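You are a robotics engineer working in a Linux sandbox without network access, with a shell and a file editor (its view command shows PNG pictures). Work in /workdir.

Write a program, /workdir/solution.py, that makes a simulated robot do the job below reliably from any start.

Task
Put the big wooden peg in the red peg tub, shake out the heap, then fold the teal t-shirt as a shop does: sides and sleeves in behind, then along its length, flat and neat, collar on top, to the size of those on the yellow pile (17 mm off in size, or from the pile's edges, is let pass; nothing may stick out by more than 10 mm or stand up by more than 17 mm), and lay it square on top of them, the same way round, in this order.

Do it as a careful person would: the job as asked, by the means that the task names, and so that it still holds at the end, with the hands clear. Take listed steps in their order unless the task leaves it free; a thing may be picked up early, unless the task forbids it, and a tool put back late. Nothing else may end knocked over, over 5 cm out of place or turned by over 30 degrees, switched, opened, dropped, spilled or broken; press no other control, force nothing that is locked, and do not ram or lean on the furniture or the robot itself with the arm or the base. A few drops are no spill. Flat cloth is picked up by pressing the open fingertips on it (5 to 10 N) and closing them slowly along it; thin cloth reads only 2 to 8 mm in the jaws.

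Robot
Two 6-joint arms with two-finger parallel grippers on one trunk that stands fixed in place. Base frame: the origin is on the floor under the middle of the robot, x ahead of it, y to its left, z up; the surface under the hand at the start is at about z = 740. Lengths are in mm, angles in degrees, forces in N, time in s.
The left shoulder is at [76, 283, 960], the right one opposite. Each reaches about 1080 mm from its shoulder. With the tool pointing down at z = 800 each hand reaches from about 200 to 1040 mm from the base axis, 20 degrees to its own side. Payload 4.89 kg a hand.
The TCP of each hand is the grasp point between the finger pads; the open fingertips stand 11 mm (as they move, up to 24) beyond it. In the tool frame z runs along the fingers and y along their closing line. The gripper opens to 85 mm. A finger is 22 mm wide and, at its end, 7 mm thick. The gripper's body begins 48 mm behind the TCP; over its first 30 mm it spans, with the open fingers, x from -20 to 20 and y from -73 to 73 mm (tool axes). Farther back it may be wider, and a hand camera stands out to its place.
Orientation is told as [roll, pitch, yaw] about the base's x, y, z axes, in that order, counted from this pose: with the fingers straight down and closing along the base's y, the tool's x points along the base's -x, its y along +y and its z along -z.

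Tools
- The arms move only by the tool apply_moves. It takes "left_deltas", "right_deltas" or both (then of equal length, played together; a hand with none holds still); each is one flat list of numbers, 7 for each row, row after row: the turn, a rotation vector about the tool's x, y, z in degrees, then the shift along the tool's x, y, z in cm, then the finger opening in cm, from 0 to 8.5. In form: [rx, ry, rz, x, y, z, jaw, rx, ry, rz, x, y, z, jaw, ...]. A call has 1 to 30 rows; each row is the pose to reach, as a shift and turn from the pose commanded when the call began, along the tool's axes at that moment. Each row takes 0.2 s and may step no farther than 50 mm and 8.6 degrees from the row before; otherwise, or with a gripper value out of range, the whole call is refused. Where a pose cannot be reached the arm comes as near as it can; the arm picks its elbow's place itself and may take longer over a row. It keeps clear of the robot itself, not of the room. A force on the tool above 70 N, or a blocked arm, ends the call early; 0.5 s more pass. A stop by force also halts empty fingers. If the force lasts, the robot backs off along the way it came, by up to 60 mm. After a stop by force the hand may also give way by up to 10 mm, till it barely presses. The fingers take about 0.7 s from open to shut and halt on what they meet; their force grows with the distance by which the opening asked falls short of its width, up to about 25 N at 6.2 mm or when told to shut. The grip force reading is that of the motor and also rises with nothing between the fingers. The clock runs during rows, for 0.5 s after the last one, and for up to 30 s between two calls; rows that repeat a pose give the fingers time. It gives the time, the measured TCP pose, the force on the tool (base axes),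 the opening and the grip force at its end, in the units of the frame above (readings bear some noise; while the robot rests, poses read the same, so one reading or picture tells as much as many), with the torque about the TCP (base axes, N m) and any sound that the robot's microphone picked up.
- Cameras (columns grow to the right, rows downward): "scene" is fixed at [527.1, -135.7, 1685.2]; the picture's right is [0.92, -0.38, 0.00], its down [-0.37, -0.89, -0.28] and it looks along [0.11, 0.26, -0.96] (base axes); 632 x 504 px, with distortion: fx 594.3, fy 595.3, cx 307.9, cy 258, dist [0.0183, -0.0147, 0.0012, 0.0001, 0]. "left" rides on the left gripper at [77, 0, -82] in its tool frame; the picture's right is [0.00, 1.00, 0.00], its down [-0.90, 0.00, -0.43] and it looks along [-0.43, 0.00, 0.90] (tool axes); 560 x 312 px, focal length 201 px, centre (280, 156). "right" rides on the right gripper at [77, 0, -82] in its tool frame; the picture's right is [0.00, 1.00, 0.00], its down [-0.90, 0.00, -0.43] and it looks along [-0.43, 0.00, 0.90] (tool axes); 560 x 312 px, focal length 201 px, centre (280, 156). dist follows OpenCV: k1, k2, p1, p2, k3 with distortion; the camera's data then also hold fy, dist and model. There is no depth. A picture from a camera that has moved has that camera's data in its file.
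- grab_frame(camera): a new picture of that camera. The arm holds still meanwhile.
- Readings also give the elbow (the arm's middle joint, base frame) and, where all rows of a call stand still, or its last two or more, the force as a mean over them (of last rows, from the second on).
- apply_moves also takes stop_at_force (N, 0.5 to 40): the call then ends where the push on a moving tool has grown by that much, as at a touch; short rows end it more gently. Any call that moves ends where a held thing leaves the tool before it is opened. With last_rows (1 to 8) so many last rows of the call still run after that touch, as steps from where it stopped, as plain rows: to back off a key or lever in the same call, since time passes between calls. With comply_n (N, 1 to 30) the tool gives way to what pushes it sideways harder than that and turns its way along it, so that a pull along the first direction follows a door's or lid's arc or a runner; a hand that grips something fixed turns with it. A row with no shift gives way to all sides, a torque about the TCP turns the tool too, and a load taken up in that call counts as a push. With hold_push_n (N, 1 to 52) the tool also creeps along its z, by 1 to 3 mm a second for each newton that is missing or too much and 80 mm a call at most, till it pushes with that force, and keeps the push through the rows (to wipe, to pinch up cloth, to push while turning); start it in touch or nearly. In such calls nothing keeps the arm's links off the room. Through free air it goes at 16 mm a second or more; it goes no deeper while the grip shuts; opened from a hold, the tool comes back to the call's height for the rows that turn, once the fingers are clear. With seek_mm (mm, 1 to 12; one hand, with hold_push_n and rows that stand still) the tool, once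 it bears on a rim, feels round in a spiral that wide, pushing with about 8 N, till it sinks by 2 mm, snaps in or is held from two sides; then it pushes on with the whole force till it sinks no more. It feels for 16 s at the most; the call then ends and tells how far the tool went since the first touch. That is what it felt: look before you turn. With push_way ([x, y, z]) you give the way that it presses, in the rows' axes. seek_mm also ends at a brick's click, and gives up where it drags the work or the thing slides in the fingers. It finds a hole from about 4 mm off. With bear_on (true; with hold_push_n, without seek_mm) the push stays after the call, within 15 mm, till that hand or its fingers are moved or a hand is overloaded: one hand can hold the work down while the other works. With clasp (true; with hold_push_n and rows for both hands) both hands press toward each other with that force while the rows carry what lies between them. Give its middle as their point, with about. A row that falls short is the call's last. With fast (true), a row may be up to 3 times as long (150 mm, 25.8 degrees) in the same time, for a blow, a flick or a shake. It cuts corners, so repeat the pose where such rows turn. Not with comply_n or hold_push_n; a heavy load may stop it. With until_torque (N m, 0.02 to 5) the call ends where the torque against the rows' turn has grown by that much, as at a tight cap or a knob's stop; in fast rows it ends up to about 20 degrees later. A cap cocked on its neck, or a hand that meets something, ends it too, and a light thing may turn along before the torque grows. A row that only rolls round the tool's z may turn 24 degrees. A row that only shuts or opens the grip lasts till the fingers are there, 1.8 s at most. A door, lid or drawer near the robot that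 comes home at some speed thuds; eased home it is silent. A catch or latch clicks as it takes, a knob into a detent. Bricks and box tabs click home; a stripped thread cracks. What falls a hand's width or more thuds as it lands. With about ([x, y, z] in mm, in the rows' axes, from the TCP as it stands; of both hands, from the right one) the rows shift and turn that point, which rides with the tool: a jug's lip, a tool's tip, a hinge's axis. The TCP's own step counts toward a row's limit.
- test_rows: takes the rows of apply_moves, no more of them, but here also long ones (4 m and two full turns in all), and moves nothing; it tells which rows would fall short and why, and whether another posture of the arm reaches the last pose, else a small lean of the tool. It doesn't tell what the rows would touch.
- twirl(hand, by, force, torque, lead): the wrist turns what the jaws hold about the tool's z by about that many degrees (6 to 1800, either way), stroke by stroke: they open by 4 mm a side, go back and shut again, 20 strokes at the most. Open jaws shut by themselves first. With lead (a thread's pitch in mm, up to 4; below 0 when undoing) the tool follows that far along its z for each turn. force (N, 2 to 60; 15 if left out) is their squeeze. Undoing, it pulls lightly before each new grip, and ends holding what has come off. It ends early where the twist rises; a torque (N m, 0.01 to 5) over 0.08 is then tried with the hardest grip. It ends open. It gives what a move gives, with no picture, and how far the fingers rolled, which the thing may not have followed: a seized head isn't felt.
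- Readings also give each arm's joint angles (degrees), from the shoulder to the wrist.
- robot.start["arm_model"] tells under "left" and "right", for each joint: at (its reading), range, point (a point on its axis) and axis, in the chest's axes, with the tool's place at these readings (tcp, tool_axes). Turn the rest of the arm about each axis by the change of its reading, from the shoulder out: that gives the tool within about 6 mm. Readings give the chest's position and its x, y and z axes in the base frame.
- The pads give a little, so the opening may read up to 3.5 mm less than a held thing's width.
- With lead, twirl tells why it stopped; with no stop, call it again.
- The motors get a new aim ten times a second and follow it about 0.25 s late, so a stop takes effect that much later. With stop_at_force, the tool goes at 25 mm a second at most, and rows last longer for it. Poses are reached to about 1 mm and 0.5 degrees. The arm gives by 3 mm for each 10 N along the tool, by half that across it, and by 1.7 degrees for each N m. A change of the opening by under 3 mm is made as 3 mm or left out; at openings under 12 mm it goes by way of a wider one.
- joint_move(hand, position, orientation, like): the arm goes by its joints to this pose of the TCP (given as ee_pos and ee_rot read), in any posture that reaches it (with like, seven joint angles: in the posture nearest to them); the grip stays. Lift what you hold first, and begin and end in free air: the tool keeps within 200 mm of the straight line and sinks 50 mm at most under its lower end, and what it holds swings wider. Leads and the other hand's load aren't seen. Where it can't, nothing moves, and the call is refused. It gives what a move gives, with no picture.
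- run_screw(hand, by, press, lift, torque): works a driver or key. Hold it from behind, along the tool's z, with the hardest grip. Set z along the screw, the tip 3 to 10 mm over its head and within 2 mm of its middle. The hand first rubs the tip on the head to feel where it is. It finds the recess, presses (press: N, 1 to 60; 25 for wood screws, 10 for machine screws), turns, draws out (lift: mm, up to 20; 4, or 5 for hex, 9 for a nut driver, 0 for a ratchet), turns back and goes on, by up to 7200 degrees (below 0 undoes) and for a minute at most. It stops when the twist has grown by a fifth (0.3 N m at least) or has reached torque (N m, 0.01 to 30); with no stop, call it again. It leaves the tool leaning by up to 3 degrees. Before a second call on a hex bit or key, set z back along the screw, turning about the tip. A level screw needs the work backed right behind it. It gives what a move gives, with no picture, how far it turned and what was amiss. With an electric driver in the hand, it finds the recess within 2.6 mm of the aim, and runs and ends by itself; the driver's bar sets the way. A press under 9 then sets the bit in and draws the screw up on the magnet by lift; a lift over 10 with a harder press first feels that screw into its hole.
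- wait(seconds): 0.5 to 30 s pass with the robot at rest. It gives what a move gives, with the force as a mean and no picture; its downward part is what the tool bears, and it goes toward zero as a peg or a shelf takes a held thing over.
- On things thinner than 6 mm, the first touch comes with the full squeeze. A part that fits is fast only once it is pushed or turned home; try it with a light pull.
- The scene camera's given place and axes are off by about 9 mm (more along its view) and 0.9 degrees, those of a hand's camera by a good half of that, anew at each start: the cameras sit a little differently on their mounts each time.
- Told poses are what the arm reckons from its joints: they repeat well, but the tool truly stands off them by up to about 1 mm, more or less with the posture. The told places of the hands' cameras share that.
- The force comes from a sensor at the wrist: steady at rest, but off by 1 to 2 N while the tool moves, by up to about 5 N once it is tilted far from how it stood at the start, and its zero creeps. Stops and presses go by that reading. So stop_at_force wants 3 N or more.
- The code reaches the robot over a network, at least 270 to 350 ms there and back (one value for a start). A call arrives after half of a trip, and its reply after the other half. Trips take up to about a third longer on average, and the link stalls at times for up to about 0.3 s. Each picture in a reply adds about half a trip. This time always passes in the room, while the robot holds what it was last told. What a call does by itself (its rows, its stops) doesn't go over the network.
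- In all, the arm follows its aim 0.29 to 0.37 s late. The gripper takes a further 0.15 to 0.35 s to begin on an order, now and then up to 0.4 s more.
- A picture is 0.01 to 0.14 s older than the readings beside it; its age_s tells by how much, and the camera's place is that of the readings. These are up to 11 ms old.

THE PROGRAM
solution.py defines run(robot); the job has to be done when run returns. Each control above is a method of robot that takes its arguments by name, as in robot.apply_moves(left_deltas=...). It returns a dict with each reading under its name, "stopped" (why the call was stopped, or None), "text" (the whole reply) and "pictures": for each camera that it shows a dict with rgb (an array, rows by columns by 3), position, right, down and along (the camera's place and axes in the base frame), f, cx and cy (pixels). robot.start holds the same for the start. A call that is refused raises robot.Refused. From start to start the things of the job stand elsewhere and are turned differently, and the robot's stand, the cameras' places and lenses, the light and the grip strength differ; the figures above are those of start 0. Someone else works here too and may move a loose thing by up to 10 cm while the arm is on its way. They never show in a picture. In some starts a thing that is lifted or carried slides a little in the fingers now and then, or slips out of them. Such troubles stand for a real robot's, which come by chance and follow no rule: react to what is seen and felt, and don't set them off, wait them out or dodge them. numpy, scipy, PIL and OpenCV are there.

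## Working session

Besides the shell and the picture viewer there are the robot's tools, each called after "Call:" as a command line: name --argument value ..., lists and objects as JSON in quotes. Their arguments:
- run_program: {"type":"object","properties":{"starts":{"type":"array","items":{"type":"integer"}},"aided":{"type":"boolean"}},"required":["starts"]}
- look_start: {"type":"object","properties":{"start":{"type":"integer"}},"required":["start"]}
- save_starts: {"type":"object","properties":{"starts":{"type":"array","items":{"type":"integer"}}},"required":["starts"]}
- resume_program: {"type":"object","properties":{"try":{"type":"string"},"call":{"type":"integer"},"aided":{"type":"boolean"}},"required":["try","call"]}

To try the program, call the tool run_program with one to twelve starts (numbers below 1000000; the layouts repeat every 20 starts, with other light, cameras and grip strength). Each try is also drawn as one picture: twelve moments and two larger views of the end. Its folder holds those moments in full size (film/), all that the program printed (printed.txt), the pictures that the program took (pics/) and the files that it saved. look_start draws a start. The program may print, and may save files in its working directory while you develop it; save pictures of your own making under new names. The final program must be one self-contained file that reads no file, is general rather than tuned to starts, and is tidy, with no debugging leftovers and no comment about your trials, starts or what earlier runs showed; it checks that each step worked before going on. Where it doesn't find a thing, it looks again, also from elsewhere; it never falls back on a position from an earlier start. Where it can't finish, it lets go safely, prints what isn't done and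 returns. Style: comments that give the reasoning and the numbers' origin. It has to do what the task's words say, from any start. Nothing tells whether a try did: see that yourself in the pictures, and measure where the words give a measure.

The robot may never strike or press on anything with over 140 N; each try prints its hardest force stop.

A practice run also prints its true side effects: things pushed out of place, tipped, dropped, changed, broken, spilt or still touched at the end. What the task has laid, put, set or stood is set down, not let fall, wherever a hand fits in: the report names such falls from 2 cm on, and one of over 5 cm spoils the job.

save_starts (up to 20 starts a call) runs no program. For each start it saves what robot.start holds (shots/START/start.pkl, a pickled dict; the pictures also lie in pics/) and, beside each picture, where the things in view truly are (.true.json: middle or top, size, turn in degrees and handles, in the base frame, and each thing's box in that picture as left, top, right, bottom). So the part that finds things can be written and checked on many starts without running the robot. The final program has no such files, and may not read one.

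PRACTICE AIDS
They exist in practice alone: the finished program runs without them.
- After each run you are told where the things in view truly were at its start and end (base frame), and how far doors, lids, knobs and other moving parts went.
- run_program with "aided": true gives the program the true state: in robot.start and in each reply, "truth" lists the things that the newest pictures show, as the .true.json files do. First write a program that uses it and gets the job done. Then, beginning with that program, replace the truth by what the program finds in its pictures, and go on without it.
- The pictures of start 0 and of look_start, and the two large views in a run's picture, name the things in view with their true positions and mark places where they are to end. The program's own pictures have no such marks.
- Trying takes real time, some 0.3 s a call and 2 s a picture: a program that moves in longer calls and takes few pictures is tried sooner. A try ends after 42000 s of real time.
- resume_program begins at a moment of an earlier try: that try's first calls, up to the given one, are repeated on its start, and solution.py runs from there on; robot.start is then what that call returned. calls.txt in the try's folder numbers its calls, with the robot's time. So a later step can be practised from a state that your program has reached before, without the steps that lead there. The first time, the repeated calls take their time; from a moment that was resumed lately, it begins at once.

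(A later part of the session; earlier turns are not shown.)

```bash
cd /workdir && cat dev/camera.py dev/find.py
```

```text
# ---------------------------------------------------------------- the cameras

CAMERA_ON_TOOL = vec(77.0, 0.0, -82.0)       # from the robot's data sheet
FREE_ROWS = 178                              # the fingers never reach above this picture row


@dataclass(frozen=True)
class Picture:
    """A hand camera's picture; the rows of axes are its right, down and viewing direction."""
    rgb: np.ndarray
    position: np.ndarray
    axes: np.ndarray
    focal: float
    centre: np.ndarray
    free: np.ndarray                         # where the hand itself is not in the way

    @classmethod
    def of(cls, data, jaw):
        rgb = np.asarray(data["rgb"])
        rows, columns = np.indices(rgb.shape[:2])
        gap = np.abs(columns - data["cx"]) < 0.85 * jaw - 16        # between the open fingers
        free = (rows < FREE_ROWS) | (gap & (rows < 280))
        return cls(rgb, vec(*data["position"]), np.array([data[k] for k in ("right", "down", "along")], float),
                   data["f"], vec(data["cx"], data["cy"]), free.astype(np.uint8))

    def corrected(self, mount):
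        """The picture with its camera turned (degrees) and shifted (mm) on its mount."""
        turn = Rotation.from_rotvec(mount[:3], degrees=True).as_matrix()
        return replace(self, position=self.position + mount[3:] @ self.axes, axes=turn @ self.axes)

    def pixels(self, points):
        seen = (points - self.position) @ self.axes.T
        return self.centre + self.focal * seen[..., :2] / np.maximum(seen[..., 2:], 1e-3)


@dataclass(frozen=True)
class Grid:
    """A level raster: rows run along axis, columns to its left."""
    middle: np.ndarray
    half: tuple
    z: float
    step: float = 2.0
    axis: np.ndarray = field(default_factory=lambda: vec(1, 0))

    @property
    def shape(self):
        return tuple(2 * int(h / self.step) + 1 for h in self.half)

    def place(self, cells):
        """Base x, y of (row, column) cells."""
        offset = (np.asarray(cells, float) - (vec(*self.shape) - 1) / 2) * self.step
        return self.middle + offset[..., :1] * self.axis + offset[..., 1:] * left_of(self.axis)

    def cell(self, places):
        offset = (np.asarray(places, float) - self.middle) @ np.array([self.axis, left_of(self.axis)]).T
        return offset / self.step + (vec(*self.shape) - 1) / 2

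    def view(self, picture):
        """The picture as seen from straight above, and where that is valid."""
        corner, below, beside = (at(p, self.z) for p in self.place([(0, 0), (1, 0), (0, 1)]))
        lens = np.array([[picture.focal, 0, picture.centre[0]], [0, picture.focal, picture.centre[1]], [0, 0, 1]])
        warp = lens @ picture.axes @ np.array([beside - corner, below - corner, corner - picture.position]).T
        size, (rows, columns) = self.shape[::-1], np.ogrid[:self.shape[0], :self.shape[1]]
        rgb = cv2.warpPerspective(picture.rgb, warp, size, flags=cv2.INTER_LINEAR | cv2.WARP_INVERSE_MAP,
                                  borderMode=cv2.BORDER_REPLICATE)
        free = cv2.warpPerspective(picture.free, warp, size, flags=cv2.INTER_NEAREST | cv2.WARP_INVERSE_MAP)
        ahead = warp[2, 0] * columns + warp[2, 1] * rows + warp[2, 2] > 0
        return rgb.astype(np.float32), (free > 0) & ahead


def blur(image, sigma):
    return cv2.GaussianBlur(np.asarray(image, np.float32), (0, 0), sigma)


def texture(rgb):
    """Local contrast as a grey picture, the same whatever the camera's gain."""
    light = np.log(rgb.sum(axis=2) + 30)
    return np.clip(128 + 400 * (blur(light, 0.8) - blur(light, 6)), 0, 255).astype(np.uint8)


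def track(first, second, valid):
    """Cells (row, column) that show the same corner in two top views."""
    valid = cv2.erode(valid.astype(np.uint8), np.ones((17, 17), np.uint8))
    a = cv2.goodFeaturesToTrack(first, 60, 0.03, 9, mask=valid, blockSize=7)
    if a is None:
        return np.zeros((0, 2)), np.zeros((0, 2))
    b = cv2.calcOpticalFlowPyrLK(first, second, a, None, winSize=(15, 15), maxLevel=2)[0]
    back = cv2.calcOpticalFlowPyrLK(second, first, b, None, winSize=(15, 15), maxLevel=2)[0]
    a, b, back = a[:, 0], b[:, 0], back[:, 0]
    patch = lambda image, p: cv2.getRectSubPix(image, (15, 15), (float(p[0]), float(p[1])))
    good = [np.linalg.norm(p - r) < 0.4 and
            cv2.matchTemplate(patch(first, p), patch(second, q), cv2.TM_CCOEFF_NORMED)[0, 0] > 0.85
            for p, q, r in zip(a, b, back)]
    return a[good, ::-1], b[good, ::-1]


def calibrate(shots, table):
    """Each hand camera's turn and shift on its mount, from (hand, picture) pairs.

    Corners are matched in top views of the table and of the floor. The true
    mounts make the two sight lines of each corner meet, and those of floor
    corners meet at z = 0.
    """
    matches = []
    for grid in (Grid(vec(700, 0), (400, 700), table + 8), Grid(vec(100, 0), (700, 1200), 0.0, 5.0)):
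        views = [(texture(rgb), valid) for rgb, valid in (grid.view(picture) for _, picture in shots)]
        for i, j in combinations(range(len(shots)), 2):
            for cells in zip(*track(views[i][0], views[j][0], views[i][1] & views[j][1])):
                rays = [shots[k][1].axes @ unit(at(p, grid.z) - shots[k][1].position)
                        for k, p in zip((i, j), grid.place(cells))]
                matches.append(((i, j), rays, grid.z == 0))
    if len(matches) < 50:
        return {hand: np.zeros(6) for hand in HANDS}
    index, rays, on_floor = (np.array(column) for column in zip(*matches))
    typical = np.tile([0.3] * 3 + [3.0] * 3, 2)         # data sheet: 0.5 degrees and 5 mm in all

    def misses(mounts):
        pictures = [picture.corrected(mounts.reshape(2, 6)[HANDS.index(hand)]) for hand, picture in shots]
        origin = np.array([p.position for p in pictures])[index]
        way = np.einsum("nki,nkij->nkj", rays, np.array([p.axes for p in pictures])[index])
        base = origin[:, 1] - origin[:, 0]
        normal = np.cross(way[:, 0] + way[:, 1], base)
        normal /= np.linalg.norm(normal, axis=1, keepdims=True)
        skew = np.sum((way[:, 0] - way[:, 1]) * normal, axis=1)
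        foot = (origin - way * origin[..., 2:] / way[..., 2:])[on_floor]
        apart = np.sum((foot[:, 0] - foot[:, 1]) * np.cross(normal[on_floor], [0, 0, 1]), axis=1)
        angles = np.r_[skew, apart / np.linalg.norm(foot - origin[on_floor], axis=2).mean(axis=1)]
        return np.r_[angles * shots[0][1].focal / 0.3, mounts / typical]      # corners are good to 0.3 px

    mounts = np.zeros(12)
    for scale in (4.0, 1.0):
        mounts = optimize.least_squares(misses, mounts, loss="cauchy", f_scale=scale, x_scale=typical,
                                        max_nfev=15).x
    log("calibrated", len(index), int(on_floor.sum()), np.round(np.median(np.abs(misses(mounts))) * 0.3, 2), np.round(mounts, 2))  # DEV
    return dict(zip(HANDS, mounts.reshape(2, 6)))


# ---------------------------------------------------------------- finding things

def top_view(pictures, grid):
    """A mosaic in which each cell comes from the nearest camera that sees it, and where one does."""
    places = grid.place(np.indices(grid.shape).transpose(1, 2, 0))
    mosaic, nearest = np.zeros((*grid.shape, 3), np.float32), np.full(grid.shape, np.inf)
    for picture in pictures:
        rgb, valid = grid.view(picture)
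        offset = places - picture.position[:2]
        distance = offset[..., 0] ** 2 + offset[..., 1] ** 2 + (picture.position[2] - grid.z) ** 2
        better = valid & (distance < nearest)
        if better.any():
            # The cameras' gains differ by up to a factor of two.
            mosaic[better] = rgb[better] * 110 / max(np.percentile(picture.rgb[:FREE_ROWS:4, ::4, 1], 70), 20)
            nearest[better] = distance[better]
    return mosaic, np.isfinite(nearest)


def tints(rgb):
    """Two colour ratios that hardly change with the light: red over green, and green over red and blue.

    Measured: wood 0.3 and 0.1, teal -0.5 and 0.5, yellow 0.2 and 0.5, red 0.7 and -0.4.
    The tests below split the differences.
    """
    red, green, blue = np.log(blur(rgb, 0.7) + 4).transpose(2, 0, 1)
    return red - green, 2 * green - red - blue


def is_teal(rgb):
    return tints(rgb)[0] < -0.1


def is_yellow(rgb):
    warm, green = tints(rgb)
    return (warm > 0) & (green > 0.31)


def is_red(rgb):
    warm, green = tints(rgb)
    return (warm > 0.35) & (green < -0.17)


def largest_patch(mask):
    """The largest connected part of a mask, with its holes filled."""
    labels, count = ndimage.label(ndimage.binary_opening(mask))
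    if not count:
        return np.zeros_like(mask)
    return ndimage.binary_fill_holes(labels == 1 + np.argmax(np.bincount(labels.ravel())[1:]))


@dataclass(frozen=True)
class Box:
    """An upright box, or just a frame: u runs along axis, v to its left."""
    centre: np.ndarray
    axis: np.ndarray
    length: float = 0.0
    width: float = 0.0
    top: float = 0.0

    @classmethod
    def around(cls, points, top=0.0):
        centre, (a, b), angle = cv2.minAreaRect(points.astype(np.float32))
        return cls(vec(*centre), heading(angle + (0 if a > b else 90)), max(a, b), min(a, b), top)

    def local(self, points):
        return (np.asarray(points)[..., :2] - self.centre) @ np.array([self.axis, left_of(self.axis)]).T

    def place(self, u, v):
        return self.centre + u * self.axis + v * left_of(self.axis)

    def distance(self, points):
        """How far points (x, y, z) lie outside the box; negative inside."""
        beyond = np.c_[np.abs(self.local(points)) - (self.length / 2, self.width / 2), points[:, 2] - self.top]
        return np.linalg.norm(np.maximum(beyond, 0), axis=1) + np.minimum(beyond.max(axis=1), 0)


def find_box(pictures, grid, colour, least_area):
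    """The box round the largest patch of a colour, or None."""
    rgb, seen = top_view(pictures, grid)
    cells = np.argwhere(largest_patch(colour(rgb) & seen))
    if len(cells) * grid.step ** 2 < least_area:
        return None
    return Box.around(grid.place(cells), grid.z)


def collar_end(pictures, pile):
    """The pile with its axis pointing to the collar, whose ring shows darker than plain cloth."""
    grid = Grid(pile.centre, (pile.length / 2 - 22, pile.width / 4), pile.top, axis=pile.axis)
    light = np.log(top_view(pictures, grid)[0].sum(axis=2) + 30)
    lines = np.abs(blur(light, 1.5) - blur(light, 7))
    third = len(lines) // 3
    return pile if lines[-third:].mean() > lines[:third].mean() else replace(pile, axis=-pile.axis)


PEG_LENGTH, PEG_WIDTH, PEG_HEIGHT = 90.0, 18.0, 16.0


def peg_pattern(angle, step):
    """How a peg looks from above: a light bar, slit open at its tail, in its own shadow."""
    grid = Grid(np.zeros(2), (54, 54), 0.0, step / 3)
    u, v = np.moveaxis(Box(np.zeros(2), heading(angle)).local(grid.place(np.indices(grid.shape).T).transpose(1, 0, 2)), -1, 0)
    bar = (np.abs(u) < PEG_LENGTH / 2) & (np.abs(v) < PEG_WIDTH / 2)
    wood = bar & (np.abs(v) > -0.17 * (u + 3))
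    pattern = np.where(wood, 0.4, -blur(bar, 21 / step))
    return blur(pattern, 3)[::3, ::3]


def find_peg(pictures, grid, angles=range(0, 360, 8)):
    """The best match of a peg as (correlation, box)."""
    rgb, seen = top_view(pictures, grid)
    light = np.log(rgb.sum(axis=2) + 30)
    plain = seen & ~is_teal(rgb)
    smooth = blur(light * plain, 20 / grid.step) / (blur(plain, 20 / grid.step) + 1e-6)
    light = np.clip(np.where(plain, light - smooth, 0), -0.5, 0.5).astype(np.float32)
    # A little added grain keeps unseen, blank areas from matching.
    light += np.random.default_rng(0).normal(0, 0.03, light.shape).astype(np.float32)
    best = (-1.0, None)
    for angle in angles:
        pattern = peg_pattern(angle - bearing(grid.axis), grid.step)
        _, score, _, (column, row) = cv2.minMaxLoc(cv2.matchTemplate(light, pattern, cv2.TM_CCOEFF_NORMED))
        if score > best[0]:
            centre = grid.place(vec(row, column) + (len(pattern) - 1) / 2)
            best = (score, Box(centre, heading(angle), PEG_LENGTH, PEG_WIDTH, grid.z))
    return best


def find_front_edge(pictures, table):
    """The table's near edge as a frame that points onto the table.

    It is the line with the sharpest change of colour that has plain wood just beyond it.
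    """
    best = (-np.inf, None)
    for angle in range(-8, 9, 2):
        grid = Grid(vec(500, 0), (320, 450), table, 3.0, heading(angle))
        total, count = np.zeros(grid.shape[0] - 2), np.zeros(grid.shape[0] - 2)
        for picture in pictures:
            rgb, valid = grid.view(picture)
            logs = np.log(rgb + 10)
            valid = valid[2:] & valid[:-2]
            total += (np.minimum(np.abs(logs[2:] - logs[:-2]).sum(axis=2), 0.5) * valid).sum(axis=1)
            count += valid.sum(axis=1)
        change = total / (count + 50)
        for row in range(len(change) - 12):
            score = change[row] - change[row + 3:row + 12].mean()
            if score > best[0]:
                best = (score, Box(grid.place((row + 1, (grid.shape[1] - 1) / 2)), grid.axis))
    return best[1]
```

```bash
cd /workdir && cat dev/cloth.py dev/devtools.py dev/variant.py
```

```text
# ---------------------------------------------------------------- reading the shirt

BODY_WIDTH, SHIRT_LENGTH, SLEEVE_SPAN = 306.0, 435.0, 470.0     # of the shirt lying flat
PRINT_AREA = 2600.0


class Cloth:
    """The teal shirt's outline as seen from above."""

    def __init__(self, pictures, grid):
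        self.grid = grid
        self.rgb, seen = top_view(pictures, grid)
        teal = is_teal(self.rgb) & seen
        self.area = teal.sum() * grid.step ** 2
        if self.area < 5000:
            self.area = 0
            return
        # The cream sun on its front, 44 mm across, is what is pale and has teal round it.
        radius = 24 / grid.step
        amid = ndimage.distance_transform_edt(ndimage.distance_transform_edt(~teal) < radius) > radius + 1
        light = self.rgb.sum(axis=2)
        sun = amid & ~teal & (tints(self.rgb)[0] < 0.17) & (light > 1.3 * np.median(light[teal]))
        self.mask = largest_patch(teal | sun)
        self.print_area = (sun & self.mask).sum() * grid.step ** 2
        self.whole = not (ndimage.binary_dilation(self.mask) & ~ndimage.binary_erosion(seen)).any()
        rim = cv2.findContours(self.mask.astype(np.uint8), cv2.RETR_EXTERNAL, cv2.CHAIN_APPROX_NONE)[0][0]
        rim = ndimage.gaussian_filter1d(grid.place(rim[:, 0, ::-1]), 1.0, axis=0, mode="wrap")
        way = np.r_[0, np.cumsum(np.linalg.norm(np.diff(rim, axis=0), axis=1))]
        self.points = np.stack([np.interp(np.arange(0, way[-1], 2.0), way, xy) for xy in rim.T], axis=1)
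        self.middle = (self.points.min(axis=0) + self.points.max(axis=0)) / 2

    def covers(self, places):
        cells = np.moveaxis(self.grid.cell(places), -1, 0)
        return ndimage.map_coordinates(self.mask, cells, order=0)

    def share(self, frame, us, vs):
        """Which part of a rectangle in a frame is covered."""
        u, v = np.meshgrid(np.arange(*us, 5.0), np.arange(*vs, 5.0))
        return self.covers(frame.place(u[..., None], v[..., None])).mean()

    def corners(self):
        """Outward corners as (place, direction, sharpness); a right angle has a sharpness of 15."""
        bulge = self.points - (np.roll(self.points, 11, axis=0) + np.roll(self.points, -11, axis=0)) / 2
        sharpness = np.linalg.norm(bulge, axis=1) * self.covers(self.points - bulge)
        peaks = (sharpness > 6) & (sharpness == ndimage.maximum_filter1d(sharpness, 21, mode="wrap"))
        return [(self.points[k], unit(bulge[k]), sharpness[k]) for k in np.flatnonzero(peaks)]

    def corner_pairs(self):
        """Pairs of corners, first those most likely to be ends of the shirt: sharp and far apart."""
        return sorted(combinations(self.corners(), 2),
                      key=lambda pair: -np.linalg.norm(pair[0][0] - pair[1][0]) - 4 * (pair[0][2] + pair[1][2]))

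    def hem(self):
        """The hem, if it lies open, as a frame that points to the collar.

        It is the straight edge between two corners behind which the cloth is one body wide.
        """
        best = (0.75, None)
        for (a, _, _), (b, _, _) in self.corner_pairs():
            width, axis = np.linalg.norm(a - b), left_of(unit(a - b))
            hem = Box((a + b) / 2, axis if axis @ (self.middle - a) > 0 else -axis, width=width)
            if 250 < width < 325 and hem.local(self.points)[:, 0].min() > -28:
                beside = max(self.share(hem, (20, 110), vs) for vs in ((-205, -175), (175, 205)))
                score = (min(self.share(hem, us, (-130, 131)) for us in ((18, 45), (45, 150)))
                         - beside - abs(width - 292) / 300)
                best = max(best, (score, hem), key=lambda entry: entry[0])
        return best[1]

    def neck(self, frame):
        """The middle between the collar's tips, given a frame whose u runs from the collar to the hem.

        The tips are the ends of the convex hull's edge that bridges the neck.
        """
        local = frame.local(self.points)
        hull = cv2.approxPolyDP(cv2.convexHull(local.astype(np.float32)), 1.5, True)[:, 0]
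        middle = (local[:, 0].min() + local[:, 0].max()) / 2
        for a, b in zip(hull, np.roll(hull, 1, axis=0)):
            if a[0] < middle and a[1] * b[1] <= 0 and 75 < np.linalg.norm(a - b) < 135:
                return frame.place(*(a + b) / 2)
        return None

    def edge(self, frame, side, start, end):
        """The outermost point (u, distance from the middle line) on one side, between two values of u."""
        local = frame.local(self.points) * (1, side)
        local = local[(local[:, 0] >= start) & (local[:, 0] <= end)]
        return local[np.argmax(local[:, 1])] if len(local) else vec(start, 0)

    def end(self, frame, v):
        """The largest u of the cloth, in a strip as wide as a finger."""
        local = frame.local(self.points)
        return local[np.abs(local[:, 1] - v) < 11, 0].max(initial=0)

    def flat_shirt(self, hem):
        """The shirt's frame, from the neck to the hem, if it lies spread out and face down."""
        neck = self.neck(Box(hem.centre, -hem.axis))
        if neck is None or self.print_area > PRINT_AREA / 5:
            return None
        shirt = Box(neck, unit(hem.centre - neck), np.linalg.norm(hem.centre - neck))
        body = np.array([[self.edge(shirt, side, u, u + 10)[1] for side in (1, -1)] for u in range(210, 391, 30)])
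        shoulders = [self.edge(shirt, side, 40, 90)[1] for side in (1, -1)]
        log("flat?", round(shirt.length), body.round().T.tolist(), np.round(shoulders), round(bearing(shirt.axis), 1), round(bearing(-hem.axis), 1))  # DEV
        spread = (abs(shirt.length - SHIRT_LENGTH) < 30 and body.sum(axis=1).mean() > BODY_WIDTH - 14
                  and body.min() > BODY_WIDTH / 2 - 20 and min(shoulders) > BODY_WIDTH / 2 - 5)
        return shirt if spread else None


import time, json
T0=time.time(); DEV={'stage':'survey','n':0,'truth':{}}
ROUNDS,FOLDINGS,LOWER,LOWER_IN,SLEEVE_IN,SLACK,CROSS_LEAN=4,1,355,10,0,60,40
def log(*a):
    with np.printoptions(precision=1,suppress=True,linewidth=200):
        with open('log.txt','a') as f: print(*a,file=f)
def say(job,tag):
    a=job.arms; r=a.reply
    log('   ',tag,'t',r['t'],'w%.0f'%(time.time()-T0),*[f"| {h[0]} {np.round(a.pose[h].tip).astype(int).tolist()} y{a.pose[h].yaw:.0f} l{np.round(a.pose[h].lean).astype(int).tolist()} F{r[h+'_wrist_force']} gap {r[h+'_finger_gap']}" for h in HANDS],'clr %.0f'%arm_clearance(a.pose))
def stage(job,name):
    DEV['stage']=name; log('==',name,job.arms.reply['t'])
def keep(job,hand,data):
    DEV['n']+=1; name='%02d_%s_%s'%(DEV['n'],DEV['stage'],hand)
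    cv2.imwrite(name+'.png',data['rgb'][:,:,::-1])
    d={k:(v.tolist() if hasattr(v,'tolist') else v) for k,v in data.items() if k!='rgb'}
    d.update(mount=job.mount.get(hand,np.zeros(6)).tolist(),jaw=job.arms.gap(hand) if hand in HANDS else 0,tee=DEV['truth'].get('teal t-shirt'))
    json.dump(d,open(name+'.json','w'))
def tee():
    t=DEV['truth'].get('teal t-shirt')
    return t and {k:t[k] for k in ('own_corners','neck','top_z','lies_open','corners')}
def show(job,cloth):
    cv2.imwrite('map%02d_%s.png'%(DEV['n'],DEV['stage']),np.clip(cloth.rgb[::-1,::-1,::-1]*1.15,0,255).astype(np.uint8))
    log('look',DEV['n'],'area',cloth.area,cloth.area and cloth.whole,tee())
def profile(cloth,shirt):
    L=cloth.end(shirt,0)
    log('profile',shirt.centre,round(bearing(shirt.axis),1),'ends',[round(cloth.end(shirt,v)) for v in (60,0,-60)],*[[round(cloth.edge(shirt,s,u-15,u+15)[1]) for u in range(45,int(L),30)] for s in (1,-1)])
def peek(job,tag):
    DEV['stage']=tag
    for h in HANDS: job.picture(h)
    keep(job,'scene',job.robot.grab_frame(camera='scene')['pictures']['scene'])
def final(job,cloth):
    show(job,cloth); p=job.pile; a=job.arms
    if cloth.area:
        q=p.local(cloth.points); back=replace(p,axis=-p.axis)
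        res=dict(far=round(q[:,0].max()),near=[round(cloth.end(back,v)) for v in (-60,0,60)],left=[round(cloth.edge(p,1,u-15,u+15)[1]) for u in range(-90,91,30)],right=[round(cloth.edge(p,-1,u-15,u+15)[1]) for u in range(-90,91,30)],top=(tee() or {}).get('top_z'))
        log('FINAL',res); print(*[str(v).replace(' ','') for v in res.values()])
    DEV['stage']='side'
    a.travel({'left':Pose(at(p.centre+[0,250],p.top+150),-90,vec(0,-45)),'right':Pose(at(p.centre+[0,-230],p.top+150),90,vec(0,45))})
    a.move({'left':Pose(at(p.centre+[0,215],p.top+10),-90,vec(0,-40)),'right':Pose(at(p.centre+[0,-215],p.top+10),90,vec(0,40))})
    for h in HANDS: job.picture(h)
    a.move({h:a.pose[h].shifted(0,SIDE[h]*20,170) for h in HANDS})
def begin(job):
    r=job.robot; grab=r.grab_frame
    class Spy:
        start,Refused=r.start,r.Refused
        def grab_frame(s,**k):
            out=grab(**k); DEV['truth']={t['name']:t for t in out.get('truth') or []}; return out
    job.robot=Spy()
    variant(job)
def variant(job): pass
```

```bash
cd /workdir && sed -n 1,290p dev/job.py
```

```text
# ---------------------------------------------------------------- the job

@dataclass(frozen=True)
class Grip:
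    """Where cloth is pinched: the inner finger stays at spot, the outer one comes in from outward."""
    spot: np.ndarray
    outward: np.ndarray
    jaw: float
    near: float                              # the yaw to keep near to
    turn: float = 0.0                        # how far the hand will turn with the cloth


@dataclass(frozen=True)
class Span:
    """Both hands holding one edge of the cloth; facing is square to it, with the left hand on the left."""
    middle: np.ndarray
    facing: float
    half: float
    yaw: dict                                # of each hand, counted from facing

    @classmethod
    def of(cls, poses, facing=0.0):
        across = (poses["left"].tip - poses["right"].tip)[:2]
        facing += wrap(bearing(across) - 90 - facing)
        return cls((poses["left"].tip + poses["right"].tip)[:2] / 2, facing, np.linalg.norm(across) / 2,
                   {hand: pose.yaw - facing for hand, pose in poses.items()})

    def poses(self, middle, z, facing=None, lean=0.0):
        facing = self.facing if facing is None else facing
        return keep_apart({hand: Pose(at(middle + left_of(heading(facing)) * SIDE[hand] * self.half, z),
                                      float(np.clip(facing + self.yaw[hand], -140, 140)), heading(facing) * lean, 0.0)
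                           for hand in HANDS})


# Poses of the left hand (x, y, height over the table, yaw, lean); the right hand mirrors them.
# The first four turn the cameras widely, which their calibration needs.
SURVEY = [(600, 330, 300, 80, (0, -10)), (560, 260, 360, 0, (-10, 0)),
          (620, 200, 210, -45, (-15, 10)), (620, 200, 320, -90, (0, 0))]
OTHER_VIEWS = [(560, 160, 380, 0, (-10, 0)), (520, 420, 300, 0, (-10, 0)), (760, 260, 380, 0, (5, 0))]
CLOTH_IN_JAWS = 0.8                          # cloth reads 2 to 8 mm, empty jaws 0


class Job:
    def __init__(self, robot):
        self.robot, self.arms = robot, Arms(robot)
        self.mount = {hand: np.zeros(6) for hand in HANDS}
        self.table = 740.0                   # as told; felt before it matters
        self.edge = self.tub = self.pile = self.peg = self.heap = self.bench = None

    # ------------------------------------------------------------ looking and feeling

    def picture(self, hand):
        data = self.robot.grab_frame(camera=hand)["pictures"][hand]
        keep(self, hand, data)  # DEV
        return Picture.of(data, self.arms.gap(hand)).corrected(self.mount[hand])

    def overview(self, x, y, height, yaw, lean):
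        self.arms.travel({hand: Pose(vec(x, SIDE[hand] * y, self.table + height), SIDE[hand] * yaw,
                                     vec(lean[0], SIDE[hand] * lean[1])) for hand in HANDS})
        return [self.picture(hand) for hand in HANDS]

    def search(self, name, find, pictures=()):
        """What find makes of the pictures, or else of new ones from elsewhere."""
        for view in (None, *OTHER_VIEWS):
            found = find(self.overview(*view) if view else pictures) if view or pictures else None
            if found is not None:
                return found
        raise Failed(f"the {name} is nowhere to be seen")

    def whole_table(self, height, step=3.0):
        return Grid(self.edge.place(300, 0), (290, 720), self.table + height, step, self.edge.axis)

    def aside(self, hand, spot):
        """Where a hand waits while the other one works at spot."""
        y = SIDE[hand] * max(SIDE[hand] * spot[1] + 400, 150)
        return Pose(vec(520, y, self.table + 230), float(np.clip(self.arms.pose[hand].yaw, -90, 90)))

    def look_down(self, hand, spot, height, yaw):
        """A picture from straight above spot. Leaning back by 12 degrees puts the fingers out of its way."""
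        pose = Pose(np.zeros(3), yaw, -12 * heading(yaw))
        pose = pose.but(tip=at(spot, self.table + height) - pose.axes @ (CAMERA_ON_TOOL - vec(0, 0, TIP)))
        self.arms.travel({hand: pose, OTHER[hand]: self.aside(OTHER[hand], spot)})
        return [self.picture(hand)]

    def feel_height(self, hand, spot, above):
        """The height of the surface at spot, felt with shut fingers from a height that is surely above it."""
        pose = Pose(at(spot, above), self.arms.pose[hand].yaw, jaw=0.0)
        self.arms.travel({hand: pose.shifted(0, 0, 90), OTHER[hand]: self.aside(OTHER[hand], spot)}, {hand: pose})
        self.arms.move({hand: pose.shifted(0, 0, -75)}, step=5, stop_at_force=4)
        touched, height = self.arms.reply["stopped"], self.arms.pose[hand].tip[2]
        self.arms.move({hand: pose.shifted(0, 0, 90)})
        if not touched:
            raise Failed("nothing is felt where a surface was seen")
        return height

    def survey(self):
        """Calibrates the hand cameras, finds all things and feels the table's and the pile's height."""
        shots = [(hand, Picture.of(self.robot.start["pictures"][hand], self.arms.gap(hand))) for hand in HANDS]
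        for view in SURVEY:
            shots += zip(HANDS, self.overview(*view))
        self.mount = calibrate(shots, self.table)
        pictures = [picture.corrected(self.mount[hand]) for hand, picture in shots]
        self.edge = find_front_edge(pictures, self.table)
        self.tub = self.search("tub", self.tub_in, pictures)
        self.pile = self.search("yellow pile", self.pile_in, pictures)
        self.peg = self.search("peg", self.peg_in, pictures)
        self.heap = self.search("teal shirt", self.shirt_in, pictures)
        spots = np.array([at(self.edge.place(u, v), 0) for u in range(50, 201, 25) for v in range(0, 351, 25)])
        room = np.min([box.distance(spots) for box in (self.tub, self.pile, self.peg, self.heap)], axis=0)
        self.table = self.feel_height("left", spots[np.argmax(room)], self.table + 35)
        self.pile = replace(self.pile, top=self.feel_height("right", self.pile.centre, self.table + 100))
        self.measure_pile()
        log("survey", self.table, self.edge, self.tub, self.pile, self.peg)  # DEV

    def tub_in(self, pictures):
        return find_box(pictures, self.whole_table(30), is_red, 4000)

    def pile_in(self, pictures):
        return find_box(pictures, self.whole_table(40), is_yellow, 15000)

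    def shirt_in(self, pictures):
        return find_box(pictures, self.whole_table(20), is_teal, 8000)

    def peg_in(self, pictures, near=None):
        grid = self.whole_table(PEG_HEIGHT, 2.0) if near is None else Grid(near, (170, 170), self.table + PEG_HEIGHT, 1.5)
        score, peg = find_peg(pictures, grid, range(0, 360, 6))
        return peg if score > 0.46 else None          # a peg scores 0.53 to 0.76, anything else under 0.39

    def measure_pile(self):
        """Looks closely at the top shirt of the pile; its outline is widest 10 mm under its top."""
        top = self.pile.top
        for _ in range(3):
            pictures = self.look_down("right", self.pile.centre, 360, wrist_yaw(bearing(self.pile.axis) + 90, 90))
            seen = find_box(pictures, Grid(self.pile.centre, (280, 280), top - 10, 1.0), is_yellow, 15000)
            seen = seen or self.search("yellow pile", self.pile_in)
            centred = np.linalg.norm(seen.centre - self.pile.centre) < 20
            self.pile = replace(seen, top=top)
            if centred:
                self.pile = collar_end(pictures, self.pile)
                return
        raise Failed("the yellow pile cannot be made out")

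    # ------------------------------------------------------------ the peg

    def look_at_tub(self, hand):
        """Measures the tub's rim, 40 mm high; tells whether something wooden lies in it."""
        for _ in range(3):
            yaw = wrist_yaw(bearing(self.tub.axis), self.arms.pose[hand].yaw)
            pictures = self.look_down(hand, self.tub.centre, 270, yaw)
            seen = find_box(pictures, Grid(self.tub.centre, (220, 220), self.table + 38, 1.0), is_red, 4000)
            seen = seen or self.search("tub", self.tub_in)
            centred = np.linalg.norm(seen.centre - self.tub.centre) < 20
            self.tub = replace(seen, top=self.table + 40)
            if centred:
                inside = Grid(seen.centre, (seen.length / 2 - 8, seen.width / 2 - 8), self.table + 25, 1.0, seen.axis)
                other = largest_patch(~is_red(top_view(pictures, inside)[0])).sum()
                log("in tub", other, self.tub)  # DEV
                return other > PEG_LENGTH * PEG_WIDTH / 3
        raise Failed("the tub cannot be made out")

    def take_peg(self, hand):
        """Grips the peg across its middle; tells whether the hand has it."""
        yaw = wrist_yaw(bearing(self.peg.axis), self.arms.pose[hand].yaw)
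        peg = self.peg_in(self.look_down(hand, self.peg.centre, 240, yaw), self.peg.centre)
        self.peg = peg or self.search("peg", self.peg_in)
        if peg is None:
            return False
        # A last look from just above, for the peg may have been moved while the hand came.
        grip = Pose(at(peg.centre, self.table + 2), wrist_yaw(bearing(peg.axis), yaw), jaw=50.0)
        self.arms.move({hand: grip.shifted(0, 0, 55)})
        again = self.peg_in([self.picture(hand)], peg.centre)
        if again is None or np.linalg.norm(again.centre - peg.centre) > 8 or abs(again.axis @ peg.axis) < 0.98:
            self.peg = again or peg
            self.arms.move({hand: grip.shifted(0, 0, 130)})
            return False
        self.arms.move({hand: grip.shifted(0, 0, PEG_HEIGHT + 6)})
        self.arms.move({hand: grip}, step=6, stop_at_force=5)
        if self.arms.pose[hand].tip[2] < self.table + 7:
            self.arms.move({hand: grip.but(jaw=0.0)})
            if abs(self.arms.gap(hand) - PEG_WIDTH) < 6:
                return True
        self.arms.move({hand: grip.shifted(0, 0, 10)}, {hand: grip.shifted(0, 0, 130)})
        return False

    def set_peg_down(self, hand):
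        """Carries the peg low over the rim and lowers it till it bears on the tub's floor."""
        for _ in range(3):
            yaw = wrist_yaw(bearing(self.tub.axis), self.arms.pose[hand].yaw)
            here, over = self.arms.pose[hand], Pose(at(self.tub.centre, self.tub.top + 22), yaw, jaw=0.0)
            self.arms.move({hand: here.but(tip=at(here.tip, over.tip[2]))}, {hand: over})
            if self.arms.gap(hand) < 6:
                break
            self.arms.move({hand: over.but(tip=at(over.tip, self.table))}, step=6, stop_at_force=4)
            if self.arms.pose[hand].tip[2] < self.table + 25:
                break
            # Stopped on the rim: the tub is no longer where it was seen.
            self.arms.move({hand: over.shifted(*(55 * heading(yaw)), 70).but(lean=-12 * heading(yaw))})
            seen = find_box([self.picture(hand)], Grid(self.tub.centre, (220, 220), self.table + 38, 1.0), is_red, 4000)
            self.tub = replace(seen or self.tub, top=self.tub.top)
        else:
            raise Failed("the peg does not go into the tub")
        opened = self.arms.pose[hand].but(jaw=PEG_WIDTH + 12)
        self.arms.move({hand: opened})
        self.arms.move({hand: opened.but(tip=at(opened.tip, self.table + 130))})

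    def peg_to_tub(self):
        hand = "left" if self.tub.centre[1] + self.peg.centre[1] > 0 else "right"
        for _ in range(7):
            if self.look_at_tub(hand):
                return
            if any(self.take_peg(hand) for _ in range(3)):
                self.set_peg_down(hand)
        raise Failed("the peg is not in the tub")

    # ------------------------------------------------------------ handling cloth

    @property
    def obstacles(self):
        """The tub, the pile and the board under it, which shows up to 32 mm all round and is 10 mm thick."""
        board = replace(self.pile, length=self.pile.length + 60, width=self.pile.width + 60, top=self.table + 10)
        return [self.tub, replace(self.pile, length=self.pile.length + 12, width=self.pile.width + 12), board]

    def choose_bench(self):
        """The frame in which the shirt is to lie, collar near: with room round its sleeves, and in reach."""
        rim = [(u, side * v) for side in (1, -1) for u, v in
               ((20, 140), (60, 200), (108, 235), (170, 195), (230, 165), (300, 165), (370, 165), (435, 165))]
        best = (-np.inf, None)
        for u, v in product(range(10, 200, 10), range(-300, 301, 5)):
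            bench = Box(self.edge.place(u, v), self.edge.axis)
            points = np.array([at(bench.place(*p), self.table + 5) for p in rim])
            tub, pile, board = (box.distance(points).min() for box in self.obstacles)
            # Arms reach the hem well up to x = 890 and have room at the collar from x = 430 on.
            score = (min(tub - 15, pile - 15, board, 55) - 0.3 * max(bench.centre[0] + SHIRT_LENGTH - 890, 0)
                     - 0.1 * max(430 - bench.centre[0], 0) - 0.03 * abs(bench.centre[1]))
            best = max(best, (score, bench), key=lambda entry: entry[0])
        self.bench = best[1]
        log("bench", self.bench, best[0])  # DEV

    def look_at_shirt(self, spot, height=400, thick=6):
        """The shirt's outline, seen by both hands from its two sides. Thick is how high its edges are."""
        for attempt in range(4):
            spot = vec(np.clip(spot[0], 470, 780), np.clip(spot[1], -300, 300))
            self.arms.travel({hand: Pose(at(spot + vec(0, SIDE[hand] * 125), self.table + height - 106), -SIDE[hand] * 90)
                              for hand in HANDS})
            cloth = Cloth([self.picture(hand) for hand in HANDS], Grid(spot, (400, 340), self.table + thick / 2, 1.5))
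            show(self, cloth)  # DEV
            if cloth.area and cloth.whole:
                return cloth
            spot = cloth.middle if cloth.area else self.search("teal shirt", self.shirt_in).centre
            height = min(height + 70, 520)
        raise Failed("the shirt cannot be seen whole")

    def grip_poses(self, hand, grip, turns):
        """Poses for a grip as (cost, pose, outward), cheapest first.

        Both fingertips must bear on the cloth, so the hand leans only square to its closing line.
        """
        options = []
        for turn, lean in product(turns, range(-44, 45, 4)):
            outward = heading(bearing(grip.outward) + turn)
            pose = Pose(at(grip.spot + outward * grip.jaw / 2, self.table + 2 + 11 * math.sin(math.radians(abs(lean)))),
                        wrist_yaw(bearing(outward) - 90, grip.near, grip.turn), left_of(outward) * lean, grip.jaw)
            points = hand_points(pose)
            if (points[8:, 2].min() > self.table + 12 and all(box.distance(points).min() > 1 for box in self.obstacles)
                    and arm_links(hand, pose) and arm_links(hand, pose.shifted(0, 0, 40))):
                options.append((abs(lean) + 1.5 * abs(turn), pose, outward))
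        return sorted(options, key=lambda option: option[0])

    def plan_pinch(self, grips, turns=(0, 10, -10, 20, -20, 30, -30)):
        """The cheapest poses for the grips that keep the arms apart, as hand -> (pose, outward); or None."""
        choices = sorted(product(*(self.grip_poses(hand, grip, turns) for hand, grip in grips.items())),
                         key=lambda choice: sum(option[0] ** 2 for option in choice))
        for choice in choices[:400]:
            plan = {hand: option[1:] for hand, option in zip(grips, choice)}
            if len(plan) == 1 or arm_clearance({hand: pose for hand, (pose, _) in plan.items()}) > ARM_GAP:
                return plan
        return None

    def pinch(self, plan, above=70):
        """Presses the open fingers on the cloth with 7 N and shuts them along it; tells whether all hands hold it."""
        if plan is None:
            raise Mishap("the hands cannot get at the cloth")
        poses = {hand: pose for hand, (pose, _) in plan.items()}
        idle = {OTHER[hand]: self.aside(OTHER[hand], pose.tip) for hand, pose in poses.items() if len(poses) == 1}
        hover = {hand: within_reach(hand, pose.shifted(0, 0, above)) for hand, pose in poses.items()}
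        self.arms.travel({**idle, **hover}, {hand: pose.shifted(0, 0, 6) for hand, pose in poses.items()})
        if all(np.linalg.norm(self.arms.pose[hand].tip - pose.tip) < 16 for hand, pose in poses.items()):
            rows = {}
```

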